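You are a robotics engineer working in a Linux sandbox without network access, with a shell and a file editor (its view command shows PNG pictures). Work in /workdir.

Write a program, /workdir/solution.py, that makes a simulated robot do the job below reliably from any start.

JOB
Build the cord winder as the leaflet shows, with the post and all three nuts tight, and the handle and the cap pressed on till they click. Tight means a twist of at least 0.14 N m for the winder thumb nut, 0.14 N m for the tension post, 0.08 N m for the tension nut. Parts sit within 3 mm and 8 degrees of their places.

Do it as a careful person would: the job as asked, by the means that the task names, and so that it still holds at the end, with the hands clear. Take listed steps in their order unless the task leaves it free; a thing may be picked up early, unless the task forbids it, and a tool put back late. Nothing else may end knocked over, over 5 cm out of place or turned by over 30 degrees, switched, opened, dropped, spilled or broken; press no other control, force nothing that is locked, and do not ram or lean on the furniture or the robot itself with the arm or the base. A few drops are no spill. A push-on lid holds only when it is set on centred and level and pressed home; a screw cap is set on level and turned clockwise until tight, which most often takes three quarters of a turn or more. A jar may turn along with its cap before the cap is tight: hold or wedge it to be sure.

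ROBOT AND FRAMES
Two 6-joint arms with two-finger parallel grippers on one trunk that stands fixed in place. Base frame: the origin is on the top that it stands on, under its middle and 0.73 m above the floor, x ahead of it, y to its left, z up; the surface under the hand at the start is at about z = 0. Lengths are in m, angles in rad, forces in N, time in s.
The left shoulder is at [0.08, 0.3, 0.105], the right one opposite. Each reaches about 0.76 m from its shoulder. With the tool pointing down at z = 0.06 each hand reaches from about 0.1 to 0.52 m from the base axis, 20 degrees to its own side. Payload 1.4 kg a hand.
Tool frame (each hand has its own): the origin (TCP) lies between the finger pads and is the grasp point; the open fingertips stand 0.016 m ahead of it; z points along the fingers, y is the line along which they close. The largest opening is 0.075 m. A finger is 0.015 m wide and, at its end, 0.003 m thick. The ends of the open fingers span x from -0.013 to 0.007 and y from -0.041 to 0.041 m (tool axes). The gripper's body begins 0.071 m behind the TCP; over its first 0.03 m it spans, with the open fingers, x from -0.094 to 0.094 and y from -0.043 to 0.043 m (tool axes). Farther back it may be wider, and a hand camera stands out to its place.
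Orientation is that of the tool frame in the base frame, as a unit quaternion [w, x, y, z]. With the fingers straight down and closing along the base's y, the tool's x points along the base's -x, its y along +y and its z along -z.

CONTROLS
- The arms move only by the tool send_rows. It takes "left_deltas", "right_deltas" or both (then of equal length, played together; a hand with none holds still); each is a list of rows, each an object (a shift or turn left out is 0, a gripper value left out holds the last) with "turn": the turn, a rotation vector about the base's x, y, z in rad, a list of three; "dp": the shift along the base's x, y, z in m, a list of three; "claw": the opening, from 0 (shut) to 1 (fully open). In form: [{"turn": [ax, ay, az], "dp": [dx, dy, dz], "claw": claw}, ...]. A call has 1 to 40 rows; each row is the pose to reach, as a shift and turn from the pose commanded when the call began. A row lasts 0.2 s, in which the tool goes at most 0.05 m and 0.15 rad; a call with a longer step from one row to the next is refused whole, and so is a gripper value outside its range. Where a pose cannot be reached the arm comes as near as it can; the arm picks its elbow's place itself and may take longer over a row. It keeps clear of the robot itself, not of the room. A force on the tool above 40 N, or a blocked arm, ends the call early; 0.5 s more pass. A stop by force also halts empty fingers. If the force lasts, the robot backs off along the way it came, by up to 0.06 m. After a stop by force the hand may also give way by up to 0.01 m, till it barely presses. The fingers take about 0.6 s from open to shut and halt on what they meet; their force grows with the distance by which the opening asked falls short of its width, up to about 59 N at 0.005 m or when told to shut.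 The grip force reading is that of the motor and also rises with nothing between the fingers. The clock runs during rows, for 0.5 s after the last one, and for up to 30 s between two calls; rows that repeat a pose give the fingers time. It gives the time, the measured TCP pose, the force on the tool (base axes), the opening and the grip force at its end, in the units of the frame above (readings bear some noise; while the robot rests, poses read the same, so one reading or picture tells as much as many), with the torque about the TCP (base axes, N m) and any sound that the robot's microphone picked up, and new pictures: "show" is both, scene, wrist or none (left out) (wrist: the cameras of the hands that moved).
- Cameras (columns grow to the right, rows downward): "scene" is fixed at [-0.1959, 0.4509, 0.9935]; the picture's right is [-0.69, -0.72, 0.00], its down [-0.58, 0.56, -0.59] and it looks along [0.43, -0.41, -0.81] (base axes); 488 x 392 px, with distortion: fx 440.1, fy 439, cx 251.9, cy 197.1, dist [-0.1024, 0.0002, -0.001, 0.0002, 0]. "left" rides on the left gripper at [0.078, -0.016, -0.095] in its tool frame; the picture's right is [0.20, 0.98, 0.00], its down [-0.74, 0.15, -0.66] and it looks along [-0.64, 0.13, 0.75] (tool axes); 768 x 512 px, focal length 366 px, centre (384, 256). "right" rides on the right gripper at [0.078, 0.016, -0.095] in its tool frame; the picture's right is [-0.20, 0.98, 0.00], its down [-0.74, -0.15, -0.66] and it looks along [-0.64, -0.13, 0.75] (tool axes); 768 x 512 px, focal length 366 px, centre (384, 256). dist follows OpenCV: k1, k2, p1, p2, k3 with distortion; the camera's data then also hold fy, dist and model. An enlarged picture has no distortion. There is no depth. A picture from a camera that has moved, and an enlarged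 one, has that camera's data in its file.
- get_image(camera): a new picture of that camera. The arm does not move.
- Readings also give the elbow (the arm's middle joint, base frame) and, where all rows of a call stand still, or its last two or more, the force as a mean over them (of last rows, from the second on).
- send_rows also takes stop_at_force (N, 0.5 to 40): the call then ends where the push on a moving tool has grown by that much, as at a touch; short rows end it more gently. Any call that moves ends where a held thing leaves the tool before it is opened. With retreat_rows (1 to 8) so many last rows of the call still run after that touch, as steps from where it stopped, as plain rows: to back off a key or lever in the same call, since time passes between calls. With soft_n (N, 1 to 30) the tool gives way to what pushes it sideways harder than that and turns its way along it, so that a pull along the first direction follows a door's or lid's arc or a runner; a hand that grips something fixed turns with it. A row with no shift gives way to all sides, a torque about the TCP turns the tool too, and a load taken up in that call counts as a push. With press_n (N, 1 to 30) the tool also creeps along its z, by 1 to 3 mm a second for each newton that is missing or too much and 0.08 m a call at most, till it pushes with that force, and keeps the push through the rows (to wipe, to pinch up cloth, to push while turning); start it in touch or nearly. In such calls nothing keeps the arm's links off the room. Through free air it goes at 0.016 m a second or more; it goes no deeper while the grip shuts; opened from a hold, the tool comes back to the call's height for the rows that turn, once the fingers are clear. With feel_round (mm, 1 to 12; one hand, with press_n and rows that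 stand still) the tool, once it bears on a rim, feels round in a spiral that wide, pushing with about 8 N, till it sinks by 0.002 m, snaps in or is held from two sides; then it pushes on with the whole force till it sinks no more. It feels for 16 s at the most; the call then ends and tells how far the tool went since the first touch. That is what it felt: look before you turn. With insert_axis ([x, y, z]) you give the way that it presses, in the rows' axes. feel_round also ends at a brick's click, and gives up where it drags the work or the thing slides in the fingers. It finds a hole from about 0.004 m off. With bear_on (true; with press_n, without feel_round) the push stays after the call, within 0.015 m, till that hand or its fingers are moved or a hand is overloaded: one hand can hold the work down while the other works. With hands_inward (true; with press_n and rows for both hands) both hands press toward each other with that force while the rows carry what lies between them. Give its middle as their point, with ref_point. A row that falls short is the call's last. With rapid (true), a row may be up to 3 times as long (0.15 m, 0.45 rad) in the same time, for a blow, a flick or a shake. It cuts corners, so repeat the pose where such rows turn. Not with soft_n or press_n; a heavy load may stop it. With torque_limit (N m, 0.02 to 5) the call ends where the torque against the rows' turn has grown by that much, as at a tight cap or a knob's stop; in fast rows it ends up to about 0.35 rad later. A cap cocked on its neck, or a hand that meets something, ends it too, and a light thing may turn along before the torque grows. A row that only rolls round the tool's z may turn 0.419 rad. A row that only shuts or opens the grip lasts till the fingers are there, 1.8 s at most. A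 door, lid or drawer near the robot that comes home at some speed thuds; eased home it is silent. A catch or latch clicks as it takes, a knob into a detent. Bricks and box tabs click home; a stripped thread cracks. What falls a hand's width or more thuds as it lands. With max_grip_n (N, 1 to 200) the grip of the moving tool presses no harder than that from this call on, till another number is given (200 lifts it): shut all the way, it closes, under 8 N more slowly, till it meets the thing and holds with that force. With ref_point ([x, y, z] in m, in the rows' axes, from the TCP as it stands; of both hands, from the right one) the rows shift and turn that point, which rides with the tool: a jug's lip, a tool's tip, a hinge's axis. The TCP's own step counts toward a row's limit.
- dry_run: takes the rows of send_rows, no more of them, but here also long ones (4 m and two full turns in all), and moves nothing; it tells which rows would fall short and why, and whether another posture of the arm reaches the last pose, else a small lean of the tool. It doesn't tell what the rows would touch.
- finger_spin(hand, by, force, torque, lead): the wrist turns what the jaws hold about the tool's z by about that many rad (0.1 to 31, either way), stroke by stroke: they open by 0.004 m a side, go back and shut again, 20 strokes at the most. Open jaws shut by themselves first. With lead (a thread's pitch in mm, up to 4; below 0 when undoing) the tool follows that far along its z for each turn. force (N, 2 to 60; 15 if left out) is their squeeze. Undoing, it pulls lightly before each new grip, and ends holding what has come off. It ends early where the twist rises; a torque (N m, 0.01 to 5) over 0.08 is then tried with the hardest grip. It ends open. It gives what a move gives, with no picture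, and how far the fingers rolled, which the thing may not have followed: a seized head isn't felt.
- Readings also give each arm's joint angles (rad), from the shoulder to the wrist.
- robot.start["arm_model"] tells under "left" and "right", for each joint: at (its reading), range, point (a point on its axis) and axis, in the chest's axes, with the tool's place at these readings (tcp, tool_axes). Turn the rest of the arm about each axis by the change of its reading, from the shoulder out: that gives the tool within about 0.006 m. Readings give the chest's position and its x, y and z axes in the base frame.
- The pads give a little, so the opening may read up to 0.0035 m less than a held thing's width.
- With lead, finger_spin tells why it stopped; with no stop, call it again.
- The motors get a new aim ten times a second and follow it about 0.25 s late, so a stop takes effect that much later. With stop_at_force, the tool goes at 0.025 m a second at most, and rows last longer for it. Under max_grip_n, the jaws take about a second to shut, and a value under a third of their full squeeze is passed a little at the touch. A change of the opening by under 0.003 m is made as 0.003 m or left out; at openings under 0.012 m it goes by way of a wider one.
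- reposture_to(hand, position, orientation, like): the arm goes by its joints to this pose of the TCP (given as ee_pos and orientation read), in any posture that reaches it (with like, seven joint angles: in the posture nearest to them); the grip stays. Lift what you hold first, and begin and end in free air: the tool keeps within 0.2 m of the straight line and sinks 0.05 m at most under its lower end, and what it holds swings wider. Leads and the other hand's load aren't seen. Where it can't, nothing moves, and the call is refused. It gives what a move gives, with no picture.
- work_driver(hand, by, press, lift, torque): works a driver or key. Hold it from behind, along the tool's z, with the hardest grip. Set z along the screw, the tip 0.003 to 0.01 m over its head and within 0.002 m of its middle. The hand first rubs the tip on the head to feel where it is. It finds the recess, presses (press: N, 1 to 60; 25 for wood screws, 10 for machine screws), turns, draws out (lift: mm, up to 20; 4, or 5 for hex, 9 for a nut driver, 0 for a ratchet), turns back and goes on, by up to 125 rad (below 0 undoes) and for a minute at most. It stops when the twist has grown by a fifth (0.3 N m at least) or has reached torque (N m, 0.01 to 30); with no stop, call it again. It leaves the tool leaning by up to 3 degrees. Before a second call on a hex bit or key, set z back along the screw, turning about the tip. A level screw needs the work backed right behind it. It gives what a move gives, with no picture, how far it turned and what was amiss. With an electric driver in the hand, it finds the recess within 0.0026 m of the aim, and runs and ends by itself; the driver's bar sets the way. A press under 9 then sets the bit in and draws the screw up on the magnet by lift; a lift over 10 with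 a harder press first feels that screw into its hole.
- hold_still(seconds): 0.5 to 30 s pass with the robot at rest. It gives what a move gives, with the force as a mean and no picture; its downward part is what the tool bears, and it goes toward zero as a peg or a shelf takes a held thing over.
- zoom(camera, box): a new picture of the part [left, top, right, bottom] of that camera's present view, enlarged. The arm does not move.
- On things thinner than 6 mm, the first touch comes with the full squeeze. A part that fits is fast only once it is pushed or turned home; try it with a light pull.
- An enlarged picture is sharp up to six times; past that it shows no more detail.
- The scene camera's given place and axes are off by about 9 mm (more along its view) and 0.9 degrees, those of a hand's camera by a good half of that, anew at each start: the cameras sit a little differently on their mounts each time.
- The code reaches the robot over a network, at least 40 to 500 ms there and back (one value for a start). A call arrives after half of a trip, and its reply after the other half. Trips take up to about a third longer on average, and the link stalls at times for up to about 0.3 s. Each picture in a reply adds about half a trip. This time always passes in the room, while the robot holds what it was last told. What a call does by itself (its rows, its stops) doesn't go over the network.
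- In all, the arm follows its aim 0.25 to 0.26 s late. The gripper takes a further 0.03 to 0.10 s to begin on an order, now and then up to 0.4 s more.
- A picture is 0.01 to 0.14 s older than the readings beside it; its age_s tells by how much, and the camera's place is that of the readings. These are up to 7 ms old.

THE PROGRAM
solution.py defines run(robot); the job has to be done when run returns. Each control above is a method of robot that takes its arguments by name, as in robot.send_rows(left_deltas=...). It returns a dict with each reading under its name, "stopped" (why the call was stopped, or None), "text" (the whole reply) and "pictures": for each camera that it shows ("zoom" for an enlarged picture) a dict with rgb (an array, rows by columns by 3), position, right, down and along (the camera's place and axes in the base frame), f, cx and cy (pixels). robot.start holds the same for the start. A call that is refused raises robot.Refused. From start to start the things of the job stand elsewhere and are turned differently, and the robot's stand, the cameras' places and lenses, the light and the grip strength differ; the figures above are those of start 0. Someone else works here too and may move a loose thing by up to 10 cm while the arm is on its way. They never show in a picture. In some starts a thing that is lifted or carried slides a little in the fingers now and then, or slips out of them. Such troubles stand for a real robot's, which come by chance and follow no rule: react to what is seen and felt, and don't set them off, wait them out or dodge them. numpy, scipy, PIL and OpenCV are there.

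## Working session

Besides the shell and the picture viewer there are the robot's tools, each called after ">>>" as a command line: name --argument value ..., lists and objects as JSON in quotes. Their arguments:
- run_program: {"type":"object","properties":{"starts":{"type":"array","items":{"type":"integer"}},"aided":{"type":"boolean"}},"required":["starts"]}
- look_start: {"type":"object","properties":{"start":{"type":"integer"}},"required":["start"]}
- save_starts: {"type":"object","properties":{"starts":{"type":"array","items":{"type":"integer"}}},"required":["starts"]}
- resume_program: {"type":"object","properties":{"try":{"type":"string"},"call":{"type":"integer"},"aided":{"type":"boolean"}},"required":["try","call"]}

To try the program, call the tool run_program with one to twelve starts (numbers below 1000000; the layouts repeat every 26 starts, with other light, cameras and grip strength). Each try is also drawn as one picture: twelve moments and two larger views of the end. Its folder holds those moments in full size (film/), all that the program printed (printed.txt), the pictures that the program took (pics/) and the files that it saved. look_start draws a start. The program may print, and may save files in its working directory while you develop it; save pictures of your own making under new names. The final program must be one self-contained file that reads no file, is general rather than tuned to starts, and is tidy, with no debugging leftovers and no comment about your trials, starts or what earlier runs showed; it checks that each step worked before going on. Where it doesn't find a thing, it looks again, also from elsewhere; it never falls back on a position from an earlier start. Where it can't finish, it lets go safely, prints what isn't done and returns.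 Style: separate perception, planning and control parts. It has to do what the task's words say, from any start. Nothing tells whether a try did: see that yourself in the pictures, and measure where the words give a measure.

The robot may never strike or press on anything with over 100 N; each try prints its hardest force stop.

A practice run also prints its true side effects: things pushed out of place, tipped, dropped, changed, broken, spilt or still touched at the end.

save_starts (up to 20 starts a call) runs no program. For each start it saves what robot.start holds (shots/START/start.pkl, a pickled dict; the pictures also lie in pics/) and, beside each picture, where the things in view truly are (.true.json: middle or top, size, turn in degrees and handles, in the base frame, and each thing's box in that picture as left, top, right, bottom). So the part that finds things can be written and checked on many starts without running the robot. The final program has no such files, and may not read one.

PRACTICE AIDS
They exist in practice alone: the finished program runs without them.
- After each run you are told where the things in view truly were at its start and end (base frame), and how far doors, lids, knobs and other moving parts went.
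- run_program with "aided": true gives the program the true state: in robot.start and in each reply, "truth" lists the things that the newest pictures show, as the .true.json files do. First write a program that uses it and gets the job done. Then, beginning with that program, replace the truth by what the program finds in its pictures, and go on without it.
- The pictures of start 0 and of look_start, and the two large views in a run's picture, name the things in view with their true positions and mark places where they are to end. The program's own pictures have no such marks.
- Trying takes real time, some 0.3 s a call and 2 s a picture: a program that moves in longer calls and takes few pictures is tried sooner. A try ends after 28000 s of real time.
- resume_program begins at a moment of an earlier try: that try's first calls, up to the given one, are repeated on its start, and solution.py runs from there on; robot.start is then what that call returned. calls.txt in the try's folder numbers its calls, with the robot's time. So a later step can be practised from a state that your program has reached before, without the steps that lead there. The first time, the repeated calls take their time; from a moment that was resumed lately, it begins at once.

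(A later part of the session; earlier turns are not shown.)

```bash
cd /workdir && cat exp/common.py exp/e7.py && cat tools/useexp.sh tools/dev.py
```

```text
import time, pickle, traceback
KN={'crank wheel':CRANK,'idler gear':IDLER,'reel pinion':PINION,'drive flange':DRIVE_FLANGE,'reel core':CORE,'top flange':TOP_FLANGE,'tension disc':DISC,'tension spring':SPRING,'cord guide':GUIDE,'winder thumb nut':THUMB_NUT,'idler cap':CAP,'crank handle':HANDLE,'tension post':POST,'tension nut':TENSION_NUT}
def startup(robot):
    import os
    s=int(os.getcwd().split('start')[-1])%26
    rig=Rig(robot); rig.fold(); cal=rig.calibration; views=[]
    for arm in rig.arms.values():
        new=rig.first_views(arm); views+=new
        todo=new
        for rnd in range(2): todo=[v for v in todo if not sight_plate(cal,v)]
        if arm.side=='right':
            stand=find_leaflet(views); rig.room.things+=[Thing(LEAFLET,stand@LEAFLET_FACE),Thing(BEHIND_LEAFLET,stand)]
            rig.room.things.append(Thing(Mesh(box(215,700,-35,150,0,170)),stand))
            low=Thing(Mesh(box(-400,900,-900,900,0,70)),np.eye(4)); plate=Thing(PLATE,cal.plate); rig.room.things+=[low,plate]
        views+=rig.calibrate(arm,6)
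    cal.anchor(); plate.pose=cal.plate; rig.room.things.remove(low)
    stand=find_leaflet(views[:10]); rig.board=Thing(BOARD,find_board(views)); rig.room.things.append(rig.board)
    truth=pickle.load(open('/workdir/v/truth.pkl','rb'))[s]
    tb=[upright(*th['centre'][:2],0,th['yaw']*DEG) for th in truth if 'board' in th['name']][0]; G=rig.board.pose@inv(tb)
    parts=[]
    for th in truth:
        k=KN.get(th['name'])
        if k:
            T=pose(rotation=rot(EX*th['tilt']*DEG)); T=shifted(T,apply(G,th['centre'])-apply(T,k.mesh.centre)); parts.append(Thing(k.mesh,T,k)); parts[-1].truth=th
    rig.room.things+=parts; rig.plate=plate
    return rig,parts,views
def nearest_arm(rig,p): return min(rig.arms.values(),key=lambda a:np.linalg.norm(a.kinematics.origin[:2]-p[:2]))
SEATS=[(PINION,REEL_X,16,[80.4,71.5]),(IDLER,IDLER_X,16,[26.4,19.5,9.7]),(CRANK,CRANK_X,16,[48,39.5,9.7]),(HANDLE,None,54,[24]),(CAP,IDLER_X,35,[7.4]),
 (THUMB_NUT,CRANK_X,55,[9]),(DRIVE_FLANGE,REEL_X,29.2,[67.2,56.8,5.8]),(CORE,REEL_X,34,[62.4,6.7]),(TOP_FLANGE,REEL_X,71,[25.4,15,7]),(THUMB_NUT,REEL_X,87,[9.4]),
 (POST,POST_X,6.7,[7.3]),(DISC,POST_X,46.7,[26.5]),(DISC,POST_X,51.2,[25.5]),(SPRING,POST_X,52.2,[24.5]),(TENSION_NUT,POST_X,67,[9.7]),(GUIDE,SLOT_X,2,[12])]
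def inspect(rig,part,robot):
    arm=rig.working if rig.working and np.linalg.norm((part.middle-rig.working.kinematics.origin)[:2])<.45 else nearest_arm(rig,part.middle)
    v=rig.look_at(arm,part.middle,part.mesh.size); pic=arm.enlarged(v,part.middle,part.mesh.size+.016)
    f=search_part(v,pic,part.kind,part.middle,.016,rig.room.without(part).things)
    robot.note('part',name=part.kind.name,id=id(part),truth=part.truth,side=arm.side,q=v.q,lag=v.lag,gap=v.gap,camera=v.camera,fit=f.pose,support=f.support)
    part.pose=v.camera@f.pose
    print(' inspect',part.kind.name,'sup %.2f tilt %.1f z %.1f'%(f.support,tilt_of(part.pose)/DEG,part.kind.bottom(part.pose)*1e3))
def ground_of(rig): return np.vstack([apply(t.pose,t.mesh.vertices) for t in rig.room.things if t.mesh in(PLATE,BOARD,SHOULDER) or t.kind])
def stage(rig,part,seat_arms,robot,turn=True):
    T={s:takings_of(a.model,rig.room_of(a),part,grasps_of(part)) for s,a in rig.arms.items()}; k=part.kind
    rests=sorted(k.rests,key=tilt_of); now=min(rests,key=lambda r:k.apart(-part.pose[2,:3],-r[2,:3]))
    for rest in [r for r in rests if (turn and tilt_of(r)<tilt_of(now)-.1 and k is not POST and not .2<tilt_of(r)<1.3)]+[now]:
        best=(np.inf,None,None)
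        for s,a in rig.arms.items():
            if not T[s]: continue
            spots=free_spots(rig.room.without(part),ground_of(rig),{a.model,seat_arms[0].model},part)
            gf=lambda g,spots=spots,rest=rest:table_goal(g,spots,[rest])
            c,t=plan_transfer(a.model,rig.room_of(a),part,gf,T[s])
            if c<best[0]: best=(c,t,gf)
        if best[1]:
            print(' stage',k.name,best[1].arm.side,'cost %.1f lean %.0f to tilt %.0f'%(best[0],best[1].grasp.lean/DEG,tilt_of(rest)/DEG))
            h=Hold.take(rig,part,best[1]); h.set_down(best[2](h.grasp)); return
    raise Trouble('no staging for '+k.name)
def seen_plate(rig,hold,view):
    cal=rig.calibration; others=[(hold.part.mesh,inv(view.camera)@hold.pose)]+[(t.mesh,inv(view.camera)@t.pose) for t in rig.room.things if t.kind and np.linalg.norm(t.middle-cal.plate[:3,3])<.2]
    fit=fit_in_view(view,PLATE,cal.plate,9*cal.doubt(view,cal.plate[:3,3]),(7,5,3,2,2),others=others,count=1000)
    d=difference(view.camera@fit.pose,cal.plate)
    print('  plate sup %.2f vis %.2f'%(fit.support,fit.visible),(d*[1e3,1e3,1e3,57,57,57]).round(2))
    if fit.support>.4: cal.add(view,fit)
    return view.camera@fit.pose@inv(cal.plate)
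def insert(rig,hold,goal,gates,robot,last_gate=True):
    arm=hold.arm; T=hold.carry_over(goal); g0=hold.grasp.hand; v=hold.look()
    print('  in hand',(difference(inv(hold.grasp.hand),inv(g0))*[1e3,1e3,1e3,57,57,57]).round(1),'gap %.1f'%(arm.gap*1e3),'lean %.0f'%(hold.grasp.lean/DEG))
    robot.note('hover',name=hold.kind.name,side=arm.side,q=v.q,lag=v.lag,gap=v.gap,hand=hold.grasp.hand,prior=g0,camera=v.camera,T=T)
    S=seen_plate(rig,hold,v)@T; foot=apply(inv(hold.grasp.hand),np.array([0,0,hold.kind.height if T[2,2]<0 else 0])); base=apply(S@hold.grasp.hand,foot)
    rng=np.random.default_rng(0); axes=(S@hold.grasp.hand)[:3,:3]; ex=unit(np.cross(axes[:,1],EZ))*np.sign(np.cross(axes[:,1],EZ)@axes[:,0]); ey=axes[:,1]
    err=lambda:np.array([ex,ey,EZ])@(apply(arm.hand,foot)-base)*1e3
    for gi,gate in enumerate(gates):
        for k in range(12):
            off=np.zeros(3) if k<2 else rng.normal(0,.6*MM)*ex+rng.normal(0,.3*MM)*ey
            teeth=gi==len(gates)-1 and hold.kind.period>0 and hold.kind in(IDLER,CRANK,DRIVE_FLANGE)
            if teeth and k: S=turned(S,EZ*{IDLER:4,CRANK:3,DRIVE_FLANGE:7}[hold.kind]*DEG); off*=0
            hold.glide(shifted(S,(gate+2.5)*MM*EZ+off),8*MM)
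            if not teeth: arm.trim(foot,base+off,.5*MM,4)
            e0=err(); txt=hold.glide(shifted(S,(gate-6)*MM*EZ+off),2.5*MM); e1=err()
            ok=e1[2]<gate-3
            print('  gate %.1f try %d'%(gate,k),e0.round(1),e1.round(1),'PASS' if ok else 'blocked',arm.reply[arm.side+'_contact_force']); robot.note('gate',name=hold.kind.name,gate=gate,k=k,e0=e0,e1=e1,ok=ok)
            if ok or (k>=3 and not last_gate): break
        else: raise Trouble('blocked')
    if last_gate:
        hold.glide(shifted(S,-3*MM*EZ),5*MM); print('  end',err().round(1),arm.reply[arm.side+'_contact_force'])
    return S,err,foot
def sounds(t): return [l for l in t.split('\n') if l and not l.startswith(('left','right','clock','chest'))]
def build(rig,parts,robot,todo):
    cal=rig.calibration; done={}
    for p in list(parts):
        if level_under([rig.plate],p.middle)>0 or rig.plate.mesh.distance(apply(inv(cal.plate),apply(p.pose,p.kind.skin[:,:3]))).min()<.001:
            inspect(rig,p,robot); stage(rig,p,[nearest_arm(rig,cal.plate[:3,3])],robot)
    for i in todo:
        kind,x,z,gates=SEATS[i]
        cand=[p for p in parts if p.kind is kind and p not in done.values()]
        part=min(cand,key=lambda p:abs(p.truth['tilt']-(180 if i==12 else 0)))
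        T=cal.plate@pose([x*MM,0,z*MM]) if x is not None else pose(apply(done[2].pose,[PIN_X*MM,0,ARM_TOP*MM]))
        if i==12: T=T@kind.flip
        yaws=np.pi+np.arange(-75,76,15)*DEG if kind is CRANK else [0,np.pi] if kind is GUIDE else full_circle(24)
        screw=kind in(THUMB_NUT,TENSION_NUT,POST)
        goal=Goal(spun(T,yaws),0,(gates[0]+9)*MM,np.pi if kind is POST or i==12 else 12*DEG if screw or kind in(CAP,HANDLE) else 35*DEG)
        seat_arm=nearest_arm(rig,T[:3,3]); print(kind.name,seat_arm.side,flush=True)
        for attempt in range(4):
            inspect(rig,part,robot)
            if kind.reversible and part.pose[2,2]<-.5: part.pose=part.pose@kind.flip
            if kind is DISC and (part.pose[2,2]<0)!=(i==12): part.pose=part.pose@kind.flip
            plans=[(plan_transfer(a.model,rig.room_of(a),part,lambda g:goal,takings_of(a.model,rig.room_of(a),part,grasps_of(part)))) for a in rig.arms.values()]
            cost,taking=min(plans,key=lambda p:p[0]); print(' plans',[round(p[0],1) for p in plans])
            if cost<12: break
            stage(rig,part,[seat_arm],robot)
        hold=Hold.take(rig,part,taking); arm=hold.arm
        S,err,foot=insert(rig,hold,goal,gates,robot,last_gate=not screw and kind not in(CAP,HANDLE))
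        if kind in(CAP,HANDLE):
            for F in(8,16,24,30,30):
                w=arm.wound(apply(arm.hand,foot),-F*EZ); t=arm.command([arm.q+w+np.sign(w)*np.minimum(arm.DRAG,abs(w))]*2)
                print('  press',F,err().round(1),arm.reply[arm.side+'_contact_force'],sounds(t))
                if 'click' in t: break
        if screw and hold.grasp.lean<.3:
            for k in range(3):
                arm.read(robot.finger_spin(hand=arm.side,by=31,force=15,torque=.12 if kind is TENSION_NUT else .2,lead=1)); arm.aim=None
                print('  spin',err().round(1),sounds(arm.reply['text']),[l for l in arm.reply['text'].split('\n') if 'roll' in l or 'twist' in l]); break
        hold.let_go(max(.03,goal.lift-.02) if not screw else .025); part.pose=S; done[i]=part
        v=rig.look(arm); pic=arm.enlarged(v,part.middle,part.mesh.size+.012); f=refit_part(v,pic,part,.006,rig.room.without(part).things)
        print('  after sup %.2f'%f.support,(difference(v.camera@f.pose,S)*[1e3,1e3,1e3,57,57,57]).round(1)); robot.note('after',name=kind.name,fit=f.pose,camera=v.camera,S=S)
        if kind is CRANK: part.pose=upright(*T[:3,3],azimuth((v.camera@f.pose)[:3,0]))
def run(robot):
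    robot=dev.Recorder(robot); np.set_printoptions(suppress=True)
    rig,parts,views=startup(robot); cal=rig.calibration; del views
    robot.note('cal',state=cal.state,cov=cal.covariance,mounts={s:a.mount for s,a in cal.arms.items()},board=rig.board.pose)
    try: build(rig,parts,robot,range(11))
    except Exception: traceback.print_exc(limit=-3)
    print('cpu',time.process_time())
#!/bin/bash
cat > /workdir/solution.py <<F
import sys; sys.path.insert(0,'/workdir/tools')
import dev; dev.one_thread(); dev.load_src(globals())
F
cat "$@" >> /workdir/solution.py
# development helpers (not part of the solution)
import glob, pickle, time, os, sys
def load_src(g, upto=None):
    for f in sorted(glob.glob('/workdir/src/*.py')):
        if upto and os.path.basename(f)[0]>upto: break
        exec(compile(open(f).read(), f, 'exec'), g)
class Recorder:
    def __init__(s, robot):
        s._r=robot; s.start=robot.start; s.Refused=robot.Refused; s._f=open('log.pkl','wb'); s._t=time.time(); s._n=0
        s._dump('start',{},robot.start)
    def _dump(s,name,kw,r):
        d={k:v for k,v in r.items() if k!='pictures'}
        d['pictures']={c:{k:v for k,v in p.items() if k!='rgb'} for c,p in r.get('pictures',{}).items()}
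        pickle.dump((s._n,name,kw,d,time.time()-s._t),s._f); s._f.flush(); s._n+=1
    def note(s,tag,**kw):
        pickle.dump((s._n-1,'note:'+tag,kw,{},time.time()-s._t),s._f); s._f.flush()
    def __getattr__(s,name):
        fn=getattr(s._r,name)
        def call(**kw):
            try: r=fn(**kw)
            except s.Refused as e:
                s._dump(name,kw,{'text':'REFUSED '+str(e)}); raise
            s._dump(name,kw,r); return r
        return call
def read_log(run):
    out=[]; f=open(run+'/log.pkl','rb')
    while True:
        try: out.append(pickle.load(f))
        except EOFError: return out
def pic_files(run):
    """(call index, camera) -> png file, by order."""
    L=read_log(run); out={}
    for cam in ('left','right','scene','zoom'):
        files=sorted(glob.glob(run+f'/pics/*_{cam}.png'),key=lambda f:int(os.path.basename(f).split('_')[0]))
        calls=[n for n,name,kw,r,t in L if cam in r.get('pictures',{})]
        if len(files)!=len(calls): print('picture count differs',cam,len(files),len(calls))
        for n,f in zip(calls,files): out[n,cam]=f
    return out
def load_pic(run,n,cam,L=None,F=None):
    import cv2
    L=L or read_log(run); F=F or pic_files(run)
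    r=next(r for m,name,kw,r,t in L if m==n and not name.startswith('note'))
    p=dict(r['pictures'][cam]); p['rgb']=cv2.imread(F[n,cam])[:,:,::-1].copy()
    return p
def one_thread():
    import ctypes,numpy,scipy.linalg
        lib=ctypes.CDLL(l)
        for f in('scipy_openblas_set_num_threads64_','scipy_openblas_set_num_threads','openblas_set_num_threads64_','openblas_set_num_threads'):
            if hasattr(lib,f): getattr(lib,f)(1)
```

```bash
cd /workdir && cat src/a_geometry.py src/b_mesh.py
```

```text
import copy
import functools
import numpy as np
import cv2
from scipy import ndimage
from scipy.spatial import ConvexHull
from scipy.spatial.transform import Rotation

cv2.setNumThreads(1)

# ======================================================================================
# Geometry and kinematics
# ======================================================================================

MM = 0.001
DEG = np.pi / 180
EX, EY, EZ = np.eye(3)


def unit(v):
    v = np.asarray(v, float)
    return v / np.maximum(np.linalg.norm(v, axis=-1, keepdims=True), 1e-12)


def rot(vector):
    return cv2.Rodrigues(np.asarray(vector, float))[0]


def rotvec(matrix):
    return Rotation.from_matrix(matrix).as_rotvec()


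def pose(position=(0, 0, 0), rotation=None):
    T = np.eye(4)
    T[:3, 3] = position
    if rotation is not None:
        T[:3, :3] = rotation
    return T


def inv(T):
    back = np.array(T)
    back[..., :3, :3] = T[..., :3, :3].swapaxes(-1, -2)
    back[..., :3, 3:] = -back[..., :3, :3] @ T[..., :3, 3:]
    return back


def apply(T, points):
    return np.asarray(points, float) @ T[:3, :3].T + T[:3, 3]


def apply_each(poses, points):
    """The points as placed by each of several poses."""
    return points @ poses[..., :3, :3].swapaxes(-1, -2) + poses[..., None, :3, 3]


def twist(axis, point=(0, 0, 0)):
    K = np.zeros((4, 4))
    K[:3, :3] = np.cross(np.eye(3), axis)
    K[:3, 3] = np.cross(point, axis)
    return K


def hinged(K, angles):
    """The poses that turn by the angles about the axis of a twist."""
    angles = np.asarray(angles, float)[..., None, None]
    return np.eye(4) + np.sin(angles) * K + (1 - np.cos(angles)) * (K @ K)


def shifted(T, shift):
    T = np.array(T)
    T[..., :3, 3] += shift
    return T


def turned(T, vector, about=None):
    """T turned by a rotation vector (outer axes) about a point, by default its own origin."""
    about = T[:3, 3] if about is None else np.asarray(about, float)
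    R = rot(vector)
    return pose(about + R @ (T[:3, 3] - about), R @ T[:3, :3])


def nudged(T, step):
    """T after a step of six numbers: a shift and a turn about its own origin, in outer axes."""
    return pose(T[:3, 3] + step[:3], rot(step[3:]) @ T[:3, :3])


def difference(T, reference):
    """The step of six numbers that takes reference to T."""
    return np.r_[T[:3, 3] - reference[:3, 3], rotvec(T[:3, :3] @ reference[:3, :3].T)]


def swing_between(a, b):
    """The shortest rotation vector that takes direction a to direction b."""
    axis = np.cross(a, b)
    size = np.linalg.norm(axis)
    if size < 1e-9:
        return np.zeros(3) if np.dot(a, b) > 0 else np.pi * unit(np.cross(a, [0.3, 0.5, 0.8]))
    return axis / size * np.arctan2(size, np.dot(a, b))


def angle_between(a, b):
    return np.arctan2(np.linalg.norm(np.cross(a, b)), np.dot(a, b))


def wrap(angle, period=2 * np.pi):
    return (angle + period / 2) % period - period / 2


def heading(angle):
    return np.array([np.cos(angle), np.sin(angle), 0.0])


def azimuth(v):
    return np.arctan2(v[..., 1], v[..., 0])


def lattice(*axes):
    return np.stack(np.meshgrid(*axes, indexing="ij"), -1).reshape(-1, len(axes))


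def tilt_of(T):
    """The angle between a frame's z and the vertical."""
    return np.arccos(np.clip(T[..., 2, 2], -1, 1))


def spun(T, angles):
    """The poses of T turned about the vertical through its origin."""
    return hinged(twist(EZ, T[:3, 3]), angles) @ T


def full_circle(count):
    return np.arange(count) * 2 * np.pi / count


def upright(x, y, z=0.0, yaw=0.0):
    return pose([x, y, z], rot(yaw * EZ))


def spread_of(shift, turn):
    """The covariance of a step of six numbers, from the standard deviations of its shift and turn."""
    return np.diag(np.r_[np.broadcast_to(shift, 3), np.broadcast_to(turn, 3)] ** 2.0)


def in_axes(R, spread):
    """A covariance of steps, given in a frame with rotation R, in the outer axes."""
    both = np.kron(np.eye(2), R)
    return both @ spread @ both.T


def carry(offset):
    """The matrix that gives the step of a point at an offset from the step of the origin."""
    matrix = np.eye(6)
    matrix[:3, 3:] = np.cross(offset, np.eye(3))
    return matrix


class Grid:
    """Square cells over the robot's surroundings; rows run along x and columns along y."""

    def __init__(self, pitch):
        self.pitch, self.corner = pitch, np.array([-0.4, -1.05])
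        self.shape = (round(1.35 / pitch), round(2.1 / pitch))
        self.x, self.y = (self.corner[:, None, None] + np.indices(self.shape) * pitch).astype(np.float32)

    def index(self, points):
        cells = np.round((np.asarray(points)[..., :2] - self.corner) / self.pitch).astype(int)
        return np.clip(cells[..., 0], 0, self.shape[0] - 1), np.clip(cells[..., 1], 0, self.shape[1] - 1)

    def polygon(self, points):
        """Points in the form that OpenCV draws."""
        return np.round((np.asarray(points)[..., 1::-1] - self.corner[::-1]) / self.pitch).astype(np.int32)

    def distance_to(self, point):
        return np.hypot(self.x - point[0], self.y - point[1])


class Kinematics:
    """One arm as the robot reads it. Joints: yaw, shoulder, elbow, pitch, swing, roll; all zero with the tool down."""

    AXES = np.array([EZ, EY, EY, EY, EX, EZ])
    POINTS = np.array([[0, 0, 0], [0.02, 0, 0], [0.02, 0, 0.264], [0.265, 0, 0.324],
                       [0.265, 0, 0.25], [0.265, 0, 0.25]])
    TWISTS = np.array([twist(axis, point) for axis, point in zip(AXES, POINTS)])
    TOOL = pose([0.221, 0, 0.0837], np.diag([-1.0, 1.0, -1.0]))
    ZERO = np.array([0, 0, 1, 1, 1, 0]) * np.pi / 2
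    REAL_JOINTS = [0, 1, 3, 4, 5, 6]

    def __init__(self, side, start):
        model = start["arm_model"][side]
        self.side, self.mirror = side, 1 if side == "left" else -1
        self.signs = np.array([-self.mirror, 1, 1, 1, self.mirror, self.mirror])
        self.origin = np.array([*model["point"][0][:2], start["chest position"][2]])
        limits = (np.array(model["range"])[self.REAL_JOINTS].T - self.ZERO) * self.signs
        self.lower, self.upper = limits.min(0), limits.max(0)

    def from_reply(self, reply):
        """The joint angles that agree best with the rounded angles and tool pose in a reply."""
        q = (np.array(reply[self.side + "_joint angles"])[self.REAL_JOINTS] - self.ZERO) * self.signs
        w, x, y, z = reply[self.side + "_orientation"]
        read = pose(reply[self.side + "_ee_pos"], Rotation.from_quat([x, y, z, w]).as_matrix())
        weights = np.repeat([6.0, 0.7], 3)
        J = self.jacobian(q) * weights[:, None]
        return q + np.linalg.solve(J.T @ J + np.eye(6), J.T @ (difference(read, self.forward(q)) * weights))

    def links(self, q):
        """How each link has moved from where it is at zero angles."""
        moves = hinged(self.TWISTS, q)
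        moves[..., 0, :3, 3] += self.origin
        for i in range(1, 6):
            moves[..., i, :, :] = moves[..., i - 1, :, :] @ moves[..., i, :, :]
        return moves

    def forward(self, q):
        return self.links(q)[..., 5, :, :] @ self.TOOL

    def jacobian(self, q, point=None):
        """The step of a point that rides with the tool, by default the TCP, for a step of each joint."""
        links = self.links(q)
        point = (links[5] @ self.TOOL)[:3, 3] if point is None else point
        axes = np.einsum("nij,nj->ni", links[:, :3, :3], self.AXES)
        pivots = np.einsum("nij,nj->ni", links[:, :3, :3], self.POINTS) + links[:, :3, 3]
        return np.vstack([np.cross(axes, point - pivots).T, axes.T])

    def inverse(self, T):
        """The elbow-up joint angles for tool poses, not a number where too far; limits are not checked."""
        moved = T @ inv(self.TOOL)
        wrist = moved[..., :3, :3] @ self.POINTS[4] + moved[..., :3, 3] - self.origin
        yaw = azimuth(wrist)
        R = hinged(self.TWISTS[0], -yaw) @ moved
        lean = np.arctan2(R[..., 0, 2], R[..., 2, 2])
        swing = -np.arcsin(np.clip(R[..., 1, 2], -1, 1))
        roll = np.arctan2(R[..., 1, 0], R[..., 1, 1])
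        upper, fore, hand = np.diff(self.POINTS[1:5], axis=0)
        x = np.hypot(wrist[..., 0], wrist[..., 1]) - self.POINTS[1, 0] - hand[2] * np.sin(lean)
        z = wrist[..., 2] - hand[2] * np.cos(lean)
        a, b = np.linalg.norm(upper), np.linalg.norm(fore)
        cosine = (x * x + z * z - a * a - b * b) / (2 * a * b)
        bend = np.arccos(np.where(np.abs(cosine) < 0.97, cosine, np.nan))
        shoulder = np.arctan2(x, z) - np.arctan2(b * np.sin(bend), a + b * cosine)
        elbow = bend - np.arctan2(fore[0], fore[2])
        return np.stack([yaw, shoulder, elbow, lean - shoulder - elbow, swing, roll], -1)

    def margin(self, q):
        """How far the nearest joint is from its end."""
        return np.nan_to_num(np.minimum(q - self.lower, self.upper - q).min(-1), nan=-1.0)


# ======================================================================================
# Shapes
# ======================================================================================

def ring(radius, z, count, centre=(0, 0)):
    """A loop of points in mm; radius is a number or one number for each point."""
    angles = full_circle(count)
    return np.c_[centre[0] + radius * np.cos(angles), centre[1] + radius * np.sin(angles), np.full(count, z)]


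def lathe(profile, count=32, centre=(0, 0)):
    """A solid of revolution. Its (radius, z) profile runs outward along the bottom, up, and back in."""
    evened = 2 / (1 + np.cos(np.pi / count)) if count > 6 else 1
    return np.array([ring(np.asarray(r) * evened, z, count, centre) for r, z in profile])


def cylinder(radius, bottom, top, count=24, centre=(0, 0)):
    return lathe([(0, bottom), (radius, bottom), (radius, top), (0, top)], count, centre)


def prism(outline, bottom, top):
    """A star-shaped, anticlockwise outline drawn out along z."""
    outline = np.asarray(outline, float)
    middle = np.tile(outline.mean(0), (len(outline), 1))
    levels = [(middle, bottom), (outline, bottom), (outline, top), (middle, top)]
    return np.array([np.c_[xy, np.full(len(xy), z)] for xy, z in levels])


def rounded_box(x0, x1, y0, y1, radius=0.0):
    steps = np.linspace(0, np.pi / 2, 5 if radius else 1)
    corners = [(x1 - radius, y1 - radius), (x0 + radius, y1 - radius),
               (x0 + radius, y0 + radius), (x1 - radius, y0 + radius)]
    return np.array([(x + radius * np.cos(a + k * np.pi / 2), y + radius * np.sin(a + k * np.pi / 2))
                     for k, (x, y) in enumerate(corners) for a in steps])


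def box(x0, x1, y0, y1, bottom, top):
    return prism(rounded_box(x0, x1, y0, y1), bottom, top)


def tube(inner, outer, bottom, top, count=32):
    return lathe([(inner, bottom), (outer, bottom), (outer, top), (inner, top)], count)


def stadium(start, centre, radius):
    """A bar along x with one round end."""
    angles = np.linspace(-np.pi / 2, np.pi / 2, 9)
    return np.vstack([np.c_[centre + radius * np.cos(angles), radius * np.sin(angles)], [[start, radius], [start, -radius]]])


def on_end(loops):
    """A solid with its x and z exchanged."""
    return loops[:, ::-1, ::-1]


def hexagon(across_flats, count=36):
    """The radii of a hexagon that has a corner on x."""
    return across_flats / 2 / np.cos(wrap(full_circle(count) + np.pi / 6, np.pi / 3))


def blocks_of(loops):
    """Upright boxes with rounded corners that hold a solid, each as its middle, half sizes and corner radius."""
    level = np.ptp(loops[..., 2], axis=1).max() < 1e-6
    slabs = [loops[i:i + 2] for i in range(len(loops) - 1) if loops[i + 1, 0, 2] > loops[i, 0, 2]] if level else [loops]
    for slab in slabs:
        low, high = slab.min((0, 1)), slab.max((0, 1))
        middle, half = (low + high) / 2, (high - low) / 2
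        is_round = np.linalg.norm(slab[..., :2] - middle[:2], axis=-1).max() < 1.05 * half[:2].max()
        yield np.r_[middle, half, half[:2].min() if is_round else 0] * MM


def gear_outline(teeth, pitch_radius):
    """Teeth given by their half widths at three radii, the first tooth along x."""
    flank = np.array([(pitch_radius + rise, half) for rise, half in TOOTH])
    tooth = np.vstack([flank * [1, -1], flank[::-1]])
    return np.vstack([tooth @ rot(EZ * k * 2 * np.pi / teeth)[:2, :2].T for k in range(teeth)])


class Mesh:
    """Solids, each a stack of loops in mm, with the edges that can show in a picture."""

    CREASE = np.cos(38 * DEG)

    def __init__(self, *solids):
        self.solids = solids
        vertices, quads, edges, sides, used = [], [], [], [], 0
        for loops in solids:
            here = used + np.arange(loops.shape[0] * loops.shape[1]).reshape(loops.shape[:2])
            beside, above = np.roll(here, -1, 1), np.roll(here, -1, 0)
            quads.append(np.stack([here, beside, np.roll(beside, -1, 0), above], -1).reshape(-1, 4))
            edges += [np.stack([here, beside], -1), np.stack([above, here], -1)]
            sides += [np.stack([here, np.roll(here, 1, 0)], -1), np.stack([here, np.roll(here, 1, 1)], -1)]
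            vertices.append(loops.reshape(-1, 3) * MM)
            used += here.size
        self.vertices, self.quads = np.vstack(vertices), np.vstack(quads)
        corners = self.vertices[self.quads]
        areas = np.cross(corners[:, 2] - corners[:, 0], corners[:, 3] - corners[:, 1])
        self.normals, self.middles = unit(areas), corners.mean(1)
        self.areas = np.linalg.norm(areas, axis=1) / 2
        edges, sides = (np.vstack([a.reshape(-1, 2) for a in group]) for group in (edges, sides))
        real = (self.areas[sides] > 1e-11).all(1)
        self.edges, self.sides = edges[real], sides[real]
        self.sharp = np.einsum("ij,ij->i", *self.normals[self.sides.T]) < self.CREASE
        self.centre = (self.vertices.min(0) + self.vertices.max(0)) / 2
        self.size = np.linalg.norm(self.vertices - self.centre, axis=1).max()
        self.blocks = [block for loops in solids for block in blocks_of(loops)]

    def distance(self, points):
        """Roughly how far points are from the mesh, below zero inside; bores count as filled."""
        nearest = np.inf
        for block in self.blocks:
            x, y, z = (np.abs(points - block[:3]) - block[3:6] + [block[6], block[6], 0]).T
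            side = np.hypot(np.maximum(x, 0), np.maximum(y, 0)) + np.minimum(np.maximum(x, y), 0) - block[6]
            outside = np.hypot(np.maximum(side, 0), np.maximum(z, 0))
            nearest = np.minimum(nearest, outside + np.minimum(np.maximum(side, z), 0))
        return nearest

    def centre_of_mass(self):
        volumes = self.areas * np.einsum("ij,ij->i", self.normals, self.middles)
        return 0.75 * volumes @ self.middles / volumes.sum()

    def resting_normals(self):
        """The outward normals of the faces of the convex hull on which the mesh can lie, the lowest way first."""
        faces, centre = ConvexHull(self.vertices).equations, self.centre_of_mass()
        heights = -(faces[:, :3] @ centre + faces[:, 3])
        feet = centre + heights[:, None] * faces[:, :3]
        stable = (feet @ faces[:, :3].T + faces[:, 3]).max(1) < 0.1 * MM
        return faces[stable, :3][np.argsort(heights[stable])]

    def facing(self, eye):
        return (np.einsum("ij,ij->i", self.normals, eye - self.middles) > 0) & (self.areas > 1e-11)

    def reach_of_rays(self, eye, points):
        """How far along each ray from the eye to a point the mesh is met, as a share of the way."""
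        rays = points - eye
        share = np.full(len(points), np.inf)
        near = np.linalg.norm(np.cross(unit(rays), self.centre - eye), axis=1) < self.size
        if near.any():
            quads = self.quads[self.facing(eye)]
            a, b, c = (self.vertices[np.vstack([quads[:, :3], quads[:, [0, 2, 3]]])] - eye).transpose(1, 0, 2)
            volume = np.einsum("ij,ij->i", a, np.cross(b, c))
            solid = np.abs(volume) > 1e-13
            weights = [(rays[near] @ (np.cross(p, q)[solid] / volume[solid, None]).T)
                       for p, q in ((b, c), (c, a), (a, b))]
            inside = (weights[0] >= 0) & (weights[1] >= 0) & (weights[2] >= 0)
            share[near] = 1 / np.maximum((sum(weights) * inside).max(1, initial=0), 1e-9)
        return share

    def hides(self, eye, points, slack=0.6 * MM):
        return self.reach_of_rays(eye, points) < 1 - slack / np.linalg.norm(points - eye, axis=1)

    def edge_points(self, eye, count):
        """Evenly spread points on the creases and contours that face the eye.

        Gives the points, the edges' directions (the front face lies to their left), and which are contours."""
        front = self.facing(eye)[self.sides]
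        contour = front[:, 0] != front[:, 1]
        chosen = np.flatnonzero(contour | (self.sharp & front[:, 0]))
        ends = np.where(front[chosen, :1], self.edges[chosen], self.edges[chosen, ::-1])
        a, b = self.vertices[ends.T]
        lengths = np.linalg.norm(unit(b - eye) - unit(a - eye), axis=1)
        total = np.cumsum(lengths)
        marks = (np.arange(count) + 0.5) * total[-1] / count
        index = np.searchsorted(total, marks)
        along = 1 - (total[index] - marks) / lengths[index]
        self.last_samples = ends[index], along
        return a[index] + (b - a)[index] * along[:, None], unit(b - a)[index], contour[chosen][index]
```

```bash
cd /workdir && cat src/c_models.py src/d_picture.py
```

```text
# ======================================================================================
# Models of the hand, the fixtures and the parts (lengths in mm, measured from pictures)
# ======================================================================================

TOOTH = [(-3.5, 2.4), (0.0, 1.9), (2.4, 0.68)]
FULL_OPENING = 75 * MM
FINGER_TIP = np.array([[6.5, 0, 16], [-5.7, 0, 16]]) * MM
FINGER_SKEW = rot(np.array([0.38, -0.35, 0.29]) * DEG)


def mirrored(solids, side):
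    return [(loops * [1, -1, 1])[:, ::-1] for loops in solids] if side == "left" else solids


def finger_solids(gap):
    """The right hand's fingers in its tool frame, each from its sections as (z, outer y)."""
    solids = []
    for sign, sections in ((1, [(-61.4, 24.7), (-53.5, 24.8), (-11.1, 7.5), (16, 3.0)]),
                           (-1, [(-61.4, 23.4), (-47.4, 23.1), (-10.4, 7.8), (16, 3.1)])):
        loops = []
        for z, outer in sections:
            inner, back = np.interp(z, [-61.4, 16], [4.2, 0]), np.interp(z, [-61.4, 16], [-78.2, -6.3])
            loops.append([(6.3, inner, z), (6.3, outer, z), (back, outer, z), (back, inner, z)])
        loops = np.array(loops) + [0, gap / MM / 2, 0]
        caps = np.repeat(loops[[0, -1]].mean(1, keepdims=True), 4, 1)
        loops = np.concatenate([caps[:1], loops, caps[1:]])
        solids.append((loops if sign > 0 else (loops * [1, -1, 1])[:, ::-1]) @ FINGER_SKEW.T)
    return solids


@functools.lru_cache(32)
def hand_meshes(gap, side):
    """The fingers and the palm."""
    half = gap / MM / 2
    palm = [box(-87, 8, -half - 26, -half + 37, -75, -59), box(-87, -3, -48, 48, -100, -64)]
    return Mesh(*mirrored(finger_solids(gap), side)), Mesh(*mirrored(palm, side))


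def hand_spheres(gap):
    """Spheres (x, y, z, radius) that fill the hand, with a margin that grows away from the fingertips."""
    spheres = []
    for z in (14.5, 11.5, 7.5, 2, -5, -13, -22, -32, -43, -54):
        inner, back = np.interp(z, [-61.4, 16], [4.2, 0]), np.interp(z, [-61.4, 16], [-77.5, -5.6])
        radius = (np.interp(z, [-50, -11, 16], [24.5, 7.8, 3.0]) - inner) / 2
        first, last = back + 1.2 * radius, 6.5 - radius
        spheres += [(x, sign * (gap / MM / 2 + inner + radius), z, radius + 0.04 * (14.5 - z)) for sign in (1, -1)
                    for x in np.linspace(first, last, int((last - first) / max(1.4 * radius, 4)) + 2)]
    width = max(gap / MM / 2 + 37, 48) - 10
    spheres += [(x, y, -70, 14) for x, y in lattice(np.linspace(-80, 0, 6), np.linspace(-width, width, 7))]
    spheres += [(x, y, -95, 26) for x, y in lattice([-72, -44, -14], [-30, 0, 30])]
    spheres += [(x, y, -102, 22) for x, y in lattice([30, 60, 88], [-14, 14])]
    spheres += [(-44, 0, z, 38) for z in (-125, -166)]
    return np.array(spheres) * MM


# Spheres that fill the upper arm, the forearm and the wrist at zero angles, by the number of their link.
ARM_SPHERES = {1: np.array([(20, 0, z, 50) for z in (130, 200, 264)]) * MM,
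               2: np.array([(x, 0, 324, 45) for x in (60, 120, 190, 265)]) * MM,
               3: np.array([(x, 0, 250, 38) for x in (305, 335)]) * MM}
FOLDED_ARM = Mesh(cylinder(60, 0, 400), box(-160, 245, -70, 70, 140, 520))
SHOULDER = Mesh(box(-60, 25, -105, 105, 0, 6), cylinder(48, 0, 140))
POLE = Mesh(cylinder(56, 0, 25), cylinder(30, 0, 1000))

PLATE_TOP, WASHER_TOP = 14, 16
CRANK_X, IDLER_X, REEL_X, POST_X, SLOT_X = -101, -40.5, 0, 62.4, 106.5
PLATE_OUTLINE = rounded_box(-158.4, 127, -47.9, 47.9, 10)


def spindle(x, washer, shoulder, tip):
    return [cylinder(washer, PLATE_TOP - 1, WASHER_TOP, 24, (x, 0)),
            lathe([(0, 15), (5, 15), (5, shoulder), (3, shoulder + 0.5), (3, tip), (0, tip)], 16, (x, 0))]


PLATE = Mesh(prism(PLATE_OUTLINE, 0, PLATE_TOP),
             cylinder(3.3, 13, 14.02, 16, (POST_X, 0)),
             box(SLOT_X - 2.95, SLOT_X + 2.95, -6.45, 6.45, 13, 14.02),
             *[cylinder(4.8, 13, 18.4, 12, (x, y)) for x in (-147, 115.6) for y in (-36.1, 36.1)],
             *spindle(CRANK_X, 15, 55, 64), *spindle(IDLER_X, 10, 35, 42.4), *spindle(REEL_X, 9, 87, 96.4))

BOARD_TOP, BOARD_HOLE = 12, (67.5, 12.8, 22)
BOARD = Mesh(box(-92.3, 92.3, -112.7, 112.7, 0, BOARD_TOP),
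             tube(3.4, 11, 11, BOARD_HOLE[2], 24) + [*BOARD_HOLE[:2], 0],
             lathe([(0, 11), (16, 11), (16, 19.4), (7.5, 19.4), (7.5, 22.3), (0, 22.3)], 24, (-52.4, 75)),
             cylinder(2.5, 11, 21, 12, (65, -45)), box(67, 81, 65, 85, 11, 24.7))

# The leaflet's frame lies in its face; the wall stands behind it.
LEAFLET_FACE = pose(np.array([0, -96.5, 1.5]) * MM, rot(60 * DEG * EX))
LEAFLET = Mesh(box(-211, 211, 0, 301, -3, 0))
BEHIND_LEAFLET = Mesh(box(-215, 215, -90, 100, 0, 12), box(-215, 215, 30, 100, 0, 230), box(-2000, 2000, 150, 500, 0, 1500))
CONE = Mesh(lathe([(0, 0), (47, 0), (44, 70), (37, 145), (17, 145), (15, 165), (0, 165)], 24))


class Kind:
    """A kind of part. Its frame stands on its underside, as it is built in.

    waists: where the fingers may take it, each a radius and the lowest and highest z in mm, the best first.
    sides: for a part that is not round, the azimuths along which the fingers may close, one list for each waist.
    period: the turn after which it looks the same; zero for a round part."""

    def __init__(self, name, mesh, waists, squeeze=30, sides=None, period=0.0, reversible=False):
        self.name, self.mesh, self.squeeze, self.period, self.reversible = name, mesh, squeeze, period, reversible
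        self.waists, self.sides = np.array(waists) * MM, sides
        self.height = mesh.vertices[:, 2].max()
        self.flip = turned(np.eye(4), np.pi * EX, [0, 0, self.height / 2])
        self.skin = np.c_[self.spread_points(60), np.zeros(60)]
        self.rests = []
        for normal in [-EZ, *mesh.resting_normals()]:
            if all(self.apart(normal, -rest[2, :3]) > 12 * DEG for rest in self.rests):
                self.rests.append(self.grounded(pose(rotation=rot(swing_between(normal, -EZ))), 0.0))

    def apart(self, a, b):
        """How much two directions in the part's frame differ, given its symmetry."""
        if self.sides:
            return angle_between(a, b)
        a, b = (abs(v[2]) if self.reversible else v[2] for v in (a, b))
        return abs(np.arcsin(np.clip(a, -1, 1)) - np.arcsin(np.clip(b, -1, 1)))

    def spread_points(self, count):
        points = np.vstack([self.mesh.vertices, self.mesh.middles])
        distances, chosen = np.linalg.norm(points - self.mesh.centre, axis=1), []
        for _ in range(count):
            chosen.append(points[distances.argmax()])
            distances = np.minimum(distances, np.linalg.norm(points - chosen[-1], axis=1))
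        return np.array(chosen)

    def bottom(self, T):
        return (self.mesh.vertices @ T[2, :3]).min() + T[2, 3]

    def grounded(self, T, level):
        return shifted(T, (level - self.bottom(T)) * EZ)


def gear(teeth):
    return prism(gear_outline(teeth, 1.25 * teeth), 0, 9.7)


def knurled_nut(radius, hub, height):
    return Mesh(lathe([(3.4, 0), (hub, 0), (hub, 4), (radius, 4), (radius, height), (3.4, height)]))


PIN_X, ARM_TOP, PIN_TOP = 50.5, 38, 62
PINION = Kind("reel pinion", Mesh(gear(12), cylinder(11.1, 9, 13.2), lathe([(0, 10), (9.1, 10), (9.1, 19), (0, 19)], 6),
                                  tube(5.3, 7.55, 10, 70, 24)), [(7.55, 50, 70), (7.55, 24, 50)], period=60 * DEG)
IDLER = Kind("idler gear", Mesh(gear(20), tube(5.4, 10.2, 9, 20)), [(10.2, 11, 20), (27.4, 1.5, 9.7)], period=18 * DEG)
CRANK = Kind("crank wheel", Mesh(gear(28), tube(5.3, 12.8, 9, ARM_TOP), prism(stadium(7, PIN_X, 9.1), 29.7, ARM_TOP - 0.01),
                                 cylinder(3, 37, PIN_TOP, 16, (PIN_X, 0))),
             [(12.8, 20, 38)], squeeze=45, sides=[[90, 270]], period=360 * DEG)
HANDLE = Kind("crank handle", Mesh(lathe([(3, 0), (8.3, 0), (9.5, 26), (9.3, 31), (7, 36), (0, 36)])), [(9.3, 18, 32)], squeeze=45)
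CAP = Kind("idler cap", Mesh(lathe([(3, 0), (9, 0), (9, 9.9), (7.6, 11.1), (0, 11.1), (0, 8), (3, 8)])), [(9, 2, 10)], squeeze=45)
THUMB_NUT = Kind("thumb nut", knurled_nut(11.8, 7.8, 14), [(11.8, 3, 14)])
DRIVE_FLANGE = Kind("drive flange", Mesh(np.array([ring(r, z, 36) for r, z in [
    (hexagon(16.8), 0), (28, 0), (28, 4.8), (14, 4.8), (14, 11.5), (hexagon(17.3), 11.5)]])),
    [(14, 5.8, 11.5), (28, 1.2, 4.8)], period=60 * DEG)
CORE = Kind("reel core", Mesh(tube(14.5, 17, 0, 44)), [(17, 26, 44)], squeeze=8, reversible=True)
TOP_FLANGE = Kind("top flange", Mesh(lathe([(7.9, 0), (13.8, 0), (13.8, 7), (28, 7), (28, 12), (7.9, 12)], 40)), [(28, 3, 12)])
POST = Kind("tension post", Mesh(lathe([(0, 0), (2.8, 0), (2.8, 7.3), (9, 7.3), (9, 37.2), (7.9, 37.2), (7.9, 43.5),
                                        (2.8, 43.5), (2.8, 70), (0, 70)], 24)), [(9, 26, 37)], squeeze=45)
DISC = Kind("tension disc", Mesh(lathe([(3.35, 3.5), (8.5, 3.5), (13.6, 0), (14, 0), (14, 0.6), (8.5, 4.5), (3.35, 4.5)])),
            [(14, -3, 4.5)], squeeze=12)
SPRING = Kind("tension spring", Mesh(tube(3.9, 4.7, 0, 14, 20)), [(4.6, 4, 14)], squeeze=8, reversible=True)
TENSION_NUT = Kind("tension nut", knurled_nut(9.8, 6, 13), [(9.8, 3, 13)])
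GUIDE = Kind("cord guide", Mesh(on_end(prism(stadium(12, 48, 9.15), -3.85, 3.85)),
                                on_end(cylinder(5.1, -4.15, 4.15, 16, (48.5, 0))), box(-2.6, 2.6, -6, 6, 0, 12.5)),
             [(4, 26, 42), (9.15, 30, 48)], sides=[[0, 180], [90, 270]], period=180 * DEG)
KIT = [PINION, IDLER, CRANK, HANDLE, CAP, THUMB_NUT, THUMB_NUT, DRIVE_FLANGE, CORE, TOP_FLANGE, POST, DISC, DISC, SPRING,
       TENSION_NUT, GUIDE]


# ======================================================================================
# Perception: pictures and fitting shapes to them
# ======================================================================================

class Picture:
    """A pinhole picture with its colour gradients."""

    CHANNELS = np.array([[0.33, 0.34, 0.33], [1.0, -1.0, 0.0], [0.4, 0.4, -0.8]], np.float32)
    TONES = np.array([[0.33, 0.34, 0.33], [1.0, -1.0, 0.0], [0.5, 0.5, -1.0]], np.float32)

    def __init__(self, data):
        self.rgb = data["rgb"]
        self.height, self.width = self.rgb.shape[:2]
        self.f, self.centre = data["f"], np.array([data["cx"], data["cy"]]) - 0.5
        axes = np.array([data["right"], data["down"], data["along"]]).T
        self.read_pose = pose(data["position"], Rotation.from_matrix(axes).as_matrix())
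        self.bounds = np.array([[0.0, 0.0], [self.width - 1, self.height - 1]])

    def window(self, middle, half_width, scale):
        """A square cut-out, rescaled; what lies outside the picture repeats its border."""
        part = copy.copy(self)
        side = int(2 * half_width * scale) + 1
        corner = np.asarray(middle) - half_width
        source = self.rgb if scale > 0.7 else cv2.GaussianBlur(self.rgb, (0, 0), 0.4 / scale)
        part.rgb = cv2.warpAffine(source, np.c_[np.eye(2), -corner] * scale, (side, side), borderMode=cv2.BORDER_REPLICATE)
        part.height = part.width = side
        part.f, part.centre = self.f * scale, (self.centre - corner) * scale
        part.bounds = np.clip((self.bounds - corner) * scale, 0, side - 1)
        return part

    def around(self, point, radius, pitch):
        """The window that shows what lies within a radius of a point (camera's axes), with pitch metres to a pixel."""
        per_metre = self.f / max(point[2], 0.03)
        half_width = radius * per_metre * min(np.linalg.norm(point) / max(point[2], 0.03), 1.5)
        return self.window(self.project(point), half_width, min(1 / (pitch * per_metre), 2.5))

    def project(self, points):
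        return self.f * points[..., :2] / np.maximum(points[..., 2:], 1e-3) + self.centre

    def rays(self, pixels):
        flat = (np.asarray(pixels, float) - self.centre) / self.f
        return np.concatenate([flat, np.ones_like(flat[..., :1])], -1)

    def contains(self, pixels, border=0):
        return ((pixels >= self.bounds[0] + border) & (pixels <= self.bounds[1] - border)).all(-1)

    def paint(self, mask, mesh, T):
        """Fill in the mesh's outline."""
        seen = apply(T, mesh.vertices)
        quads = mesh.quads[mesh.facing(inv(T)[:3, 3])]
        corners = np.round(np.clip(self.project(seen), -2e4, 2e4) * 4).astype(np.int32)
        for quad in quads[(seen[quads, 2] > 0.005).all(1)]:
            cv2.fillConvexPoly(mask, corners[quad], 1, shift=2)
        return mask

    def tones(self):
        """Lightness, redness and warmth of each pixel, as logarithms."""
        return cv2.transform(np.log(cv2.GaussianBlur(self.rgb.astype(np.float32), (0, 0), 0.8) + 5), self.TONES)

    @functools.lru_cache(2)
    def gradients(self, blur):
        """The gradients of brightness and two colour differences along columns and rows, in units of the grain."""
        smooth = cv2.GaussianBlur(cv2.transform(self.rgb.astype(np.float32), self.CHANNELS), (0, 0), blur)
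        dx, dy = (cv2.Sobel(smooth, cv2.CV_32F, *order, scale=1 / 8) for order in ((1, 0), (0, 1)))
        grain = np.median(np.abs(dx[::4, ::4]), axis=(0, 1)) * 1.5 + 0.15 / blur
        return dx / grain, dy / grain

    @functools.lru_cache(1)
    def edge_maps(self):
        """For eight directions of the normal, how surely each pixel lies on such an edge."""
        dx, dy = self.gradients(1.0)
        xx, xy, yy = (np.einsum("ijk,ijk->ij", a, b) for a, b in ((dx, dx), (dx, dy), (dy, dy)))
        sure = 1 / (xx + yy + 25) / (xx + yy + 1e-6)
        return [sure * np.maximum((xx - yy) * np.float32(np.cos(a)) + 2 * xy * np.float32(np.sin(a)), 0) ** 2 for a in full_circle(8)]

    def edge_strength(self, pixels, normals, blur):
        """How strong an edge with the given normal is at each of the pixels (rows: normals)."""
        dx, dy = (sample(g, pixels) for g in self.gradients(blur))
        nx, ny = normals.astype(np.float32).T[:, :, None, None]
        across = np.sqrt(((dx * nx + dy * ny) ** 2).sum(-1))
        along = np.sqrt(((dx * ny - dy * nx) ** 2).sum(-1))
        return np.maximum(across - along, 0)


def sample(image, pixels):
    pixels = np.ascontiguousarray(pixels, np.float32)
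    flat = pixels.ndim == 2
    values = cv2.remap(image, pixels[None] if flat else pixels, None, cv2.INTER_LINEAR, borderMode=cv2.BORDER_REPLICATE)
    return values[0] if flat else values


def direction_bins(normals):
    return np.round(azimuth(normals) * 8 / np.pi).astype(int) % 8


class Edges:
    """The edge points of a mesh that a picture should show; poses are in the camera's axes."""

    def __init__(self, picture, mesh, T, others=(), count=400):
        eye = inv(T)[:3, 3]
        points, directions, contour = mesh.edge_points(eye, count)
        seen = apply(T, points)
        keep = ~mesh.hides(eye, points)
        self.unhidden = max(keep.sum(), 1)
        keep &= (seen[:, 2] > 0.02) & picture.contains(picture.project(seen), 3)
        for other, place in others:
            back = inv(place)
            keep[keep] = ~other.hides(back[:3, 3], apply(back, seen[keep]))
        self.keep = keep
        self.picture, self.mesh = picture, mesh
        self.points, self.directions, self.contour = points[keep], directions[keep], contour[keep]

    def __len__(self):
        return len(self.points)

    def drawn(self, T):
        """Pixels, and normals that point away from the front face."""
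        seen = apply(T, self.points)
        pixels = self.picture.project(seen)
        tangent = unit(self.picture.project(seen + 1e-4 * self.directions @ T[:3, :3].T) - pixels)
        return pixels, np.c_[-tangent[:, 1], tangent[:, 0]]

    def jacobian(self, T, normals):
        """How each point moves along its normal with a step of the pose."""
        seen = apply(T, self.points)
        pull = np.c_[normals, -np.einsum("ij,ij->i", normals, seen[:, :2]) / seen[:, 2]] * self.picture.f / seen[:, 2:]
        return np.hstack([pull, np.cross(seen - T[:3, 3], pull)])

    def search(self, T, reach):
        """For each point the offset to the likeliest edge along its normal, and how sure that edge is."""
        pixels, normals = self.drawn(T)
        blur = 1.0 if reach < 7 else 1.6
        spacing = max(0.5, reach / 16)
        steps = np.arange(-reach - spacing, reach + 1.5 * spacing, spacing)
        strength = self.picture.edge_strength(pixels[:, None] + steps[:, None] * normals[:, None], normals, blur)
        before, middle, after = strength[:, :-2], strength[:, 1:-1], strength[:, 2:]
        merit = (middle > before) * (middle >= after) * np.log1p((middle / 3) ** 2) * np.exp(-1.5 * (steps[1:-1] / reach) ** 2)
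        rows, best = np.arange(len(pixels)), merit.argmax(1)
        before, middle, after = before[rows, best], middle[rows, best], after[rows, best]
        offsets = steps[1 + best] + spacing * np.clip(0.5 * (after - before) / np.maximum(2 * middle - before - after, 1e-6), -0.5, 0.5)
        sureness = (merit[rows, best] > 0) * middle ** 3 / (middle ** 3 + 4 ** 3)
        return offsets, sureness, normals


class Fit:
    """A mesh's pose in the camera's axes, with the information that the picture gave and the share of edges found."""

    def __init__(self, T, information, support, visible):
        self.pose, self.information, self.support, self.visible = T, information, support, visible


def fit_edges(picture, mesh, T, prior, spread, others=(), reaches=(10, 6, 4, 2.5, 2), count=400):
    """Refine the pose T. The prior pose holds with the covariance spread (of a step of six numbers)."""
    firmness = np.linalg.inv(spread)
    edges = None
    for turn, reach in enumerate(reaches):
        if turn % 2 == 0:
            edges = Edges(picture, mesh, T, others, count)
        if len(edges) < 8:
            return Fit(T, np.zeros((6, 6)), 0.0, 0.0)
        offsets, sureness, normals = edges.search(T, reach)
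        J = edges.jacobian(T, normals)
        scale, away, step = max(0.3 * reach, 0.6), difference(T, prior), np.zeros(6)
        worth = min(1.0, 40 / len(edges)) / scale ** 2
        for _ in range(5):
            agreement = sureness / (1 + ((offsets - J @ step) / scale) ** 2) ** 1.5
            information = (J.T * agreement) @ J * worth
            step = np.linalg.solve(information + firmness, J.T @ (agreement * offsets) * worth - firmness @ away)
        T = nudged(T, step)
    support = (sureness * (np.abs(offsets - J @ step) < 1.2)).mean()
    return Fit(T, information, support, len(edges) / edges.unhidden)


def slide_search(picture, mesh, T, radius, others=(), count=160):
    """Slide the mesh's edges over the picture by up to radius pixels. Gives the best score and its pose."""
    edges = Edges(picture, mesh, T, others, count)
    if len(edges) < 12:
        return 0.0, T
    pixels, normals = edges.drawn(T)
    maps, side = picture.edge_maps(), 2 * radius + 1
    score = np.zeros((side, side), np.float32)
    for (u, v), k in zip(np.round(pixels).astype(int) - radius, direction_bins(normals)):
        patch = maps[k][max(v, 0):v + side, max(u, 0):u + side]
        score[max(-v, 0):, max(-u, 0):][:patch.shape[0], :patch.shape[1]] += patch
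    _, best, _, place = cv2.minMaxLoc(score)
    middle = apply(T, mesh.centre)
    aim = picture.rays(picture.project(middle) + np.array(place) - radius)
    return best / len(edges), turned(T, swing_between(middle, aim), about=np.zeros(3))
```

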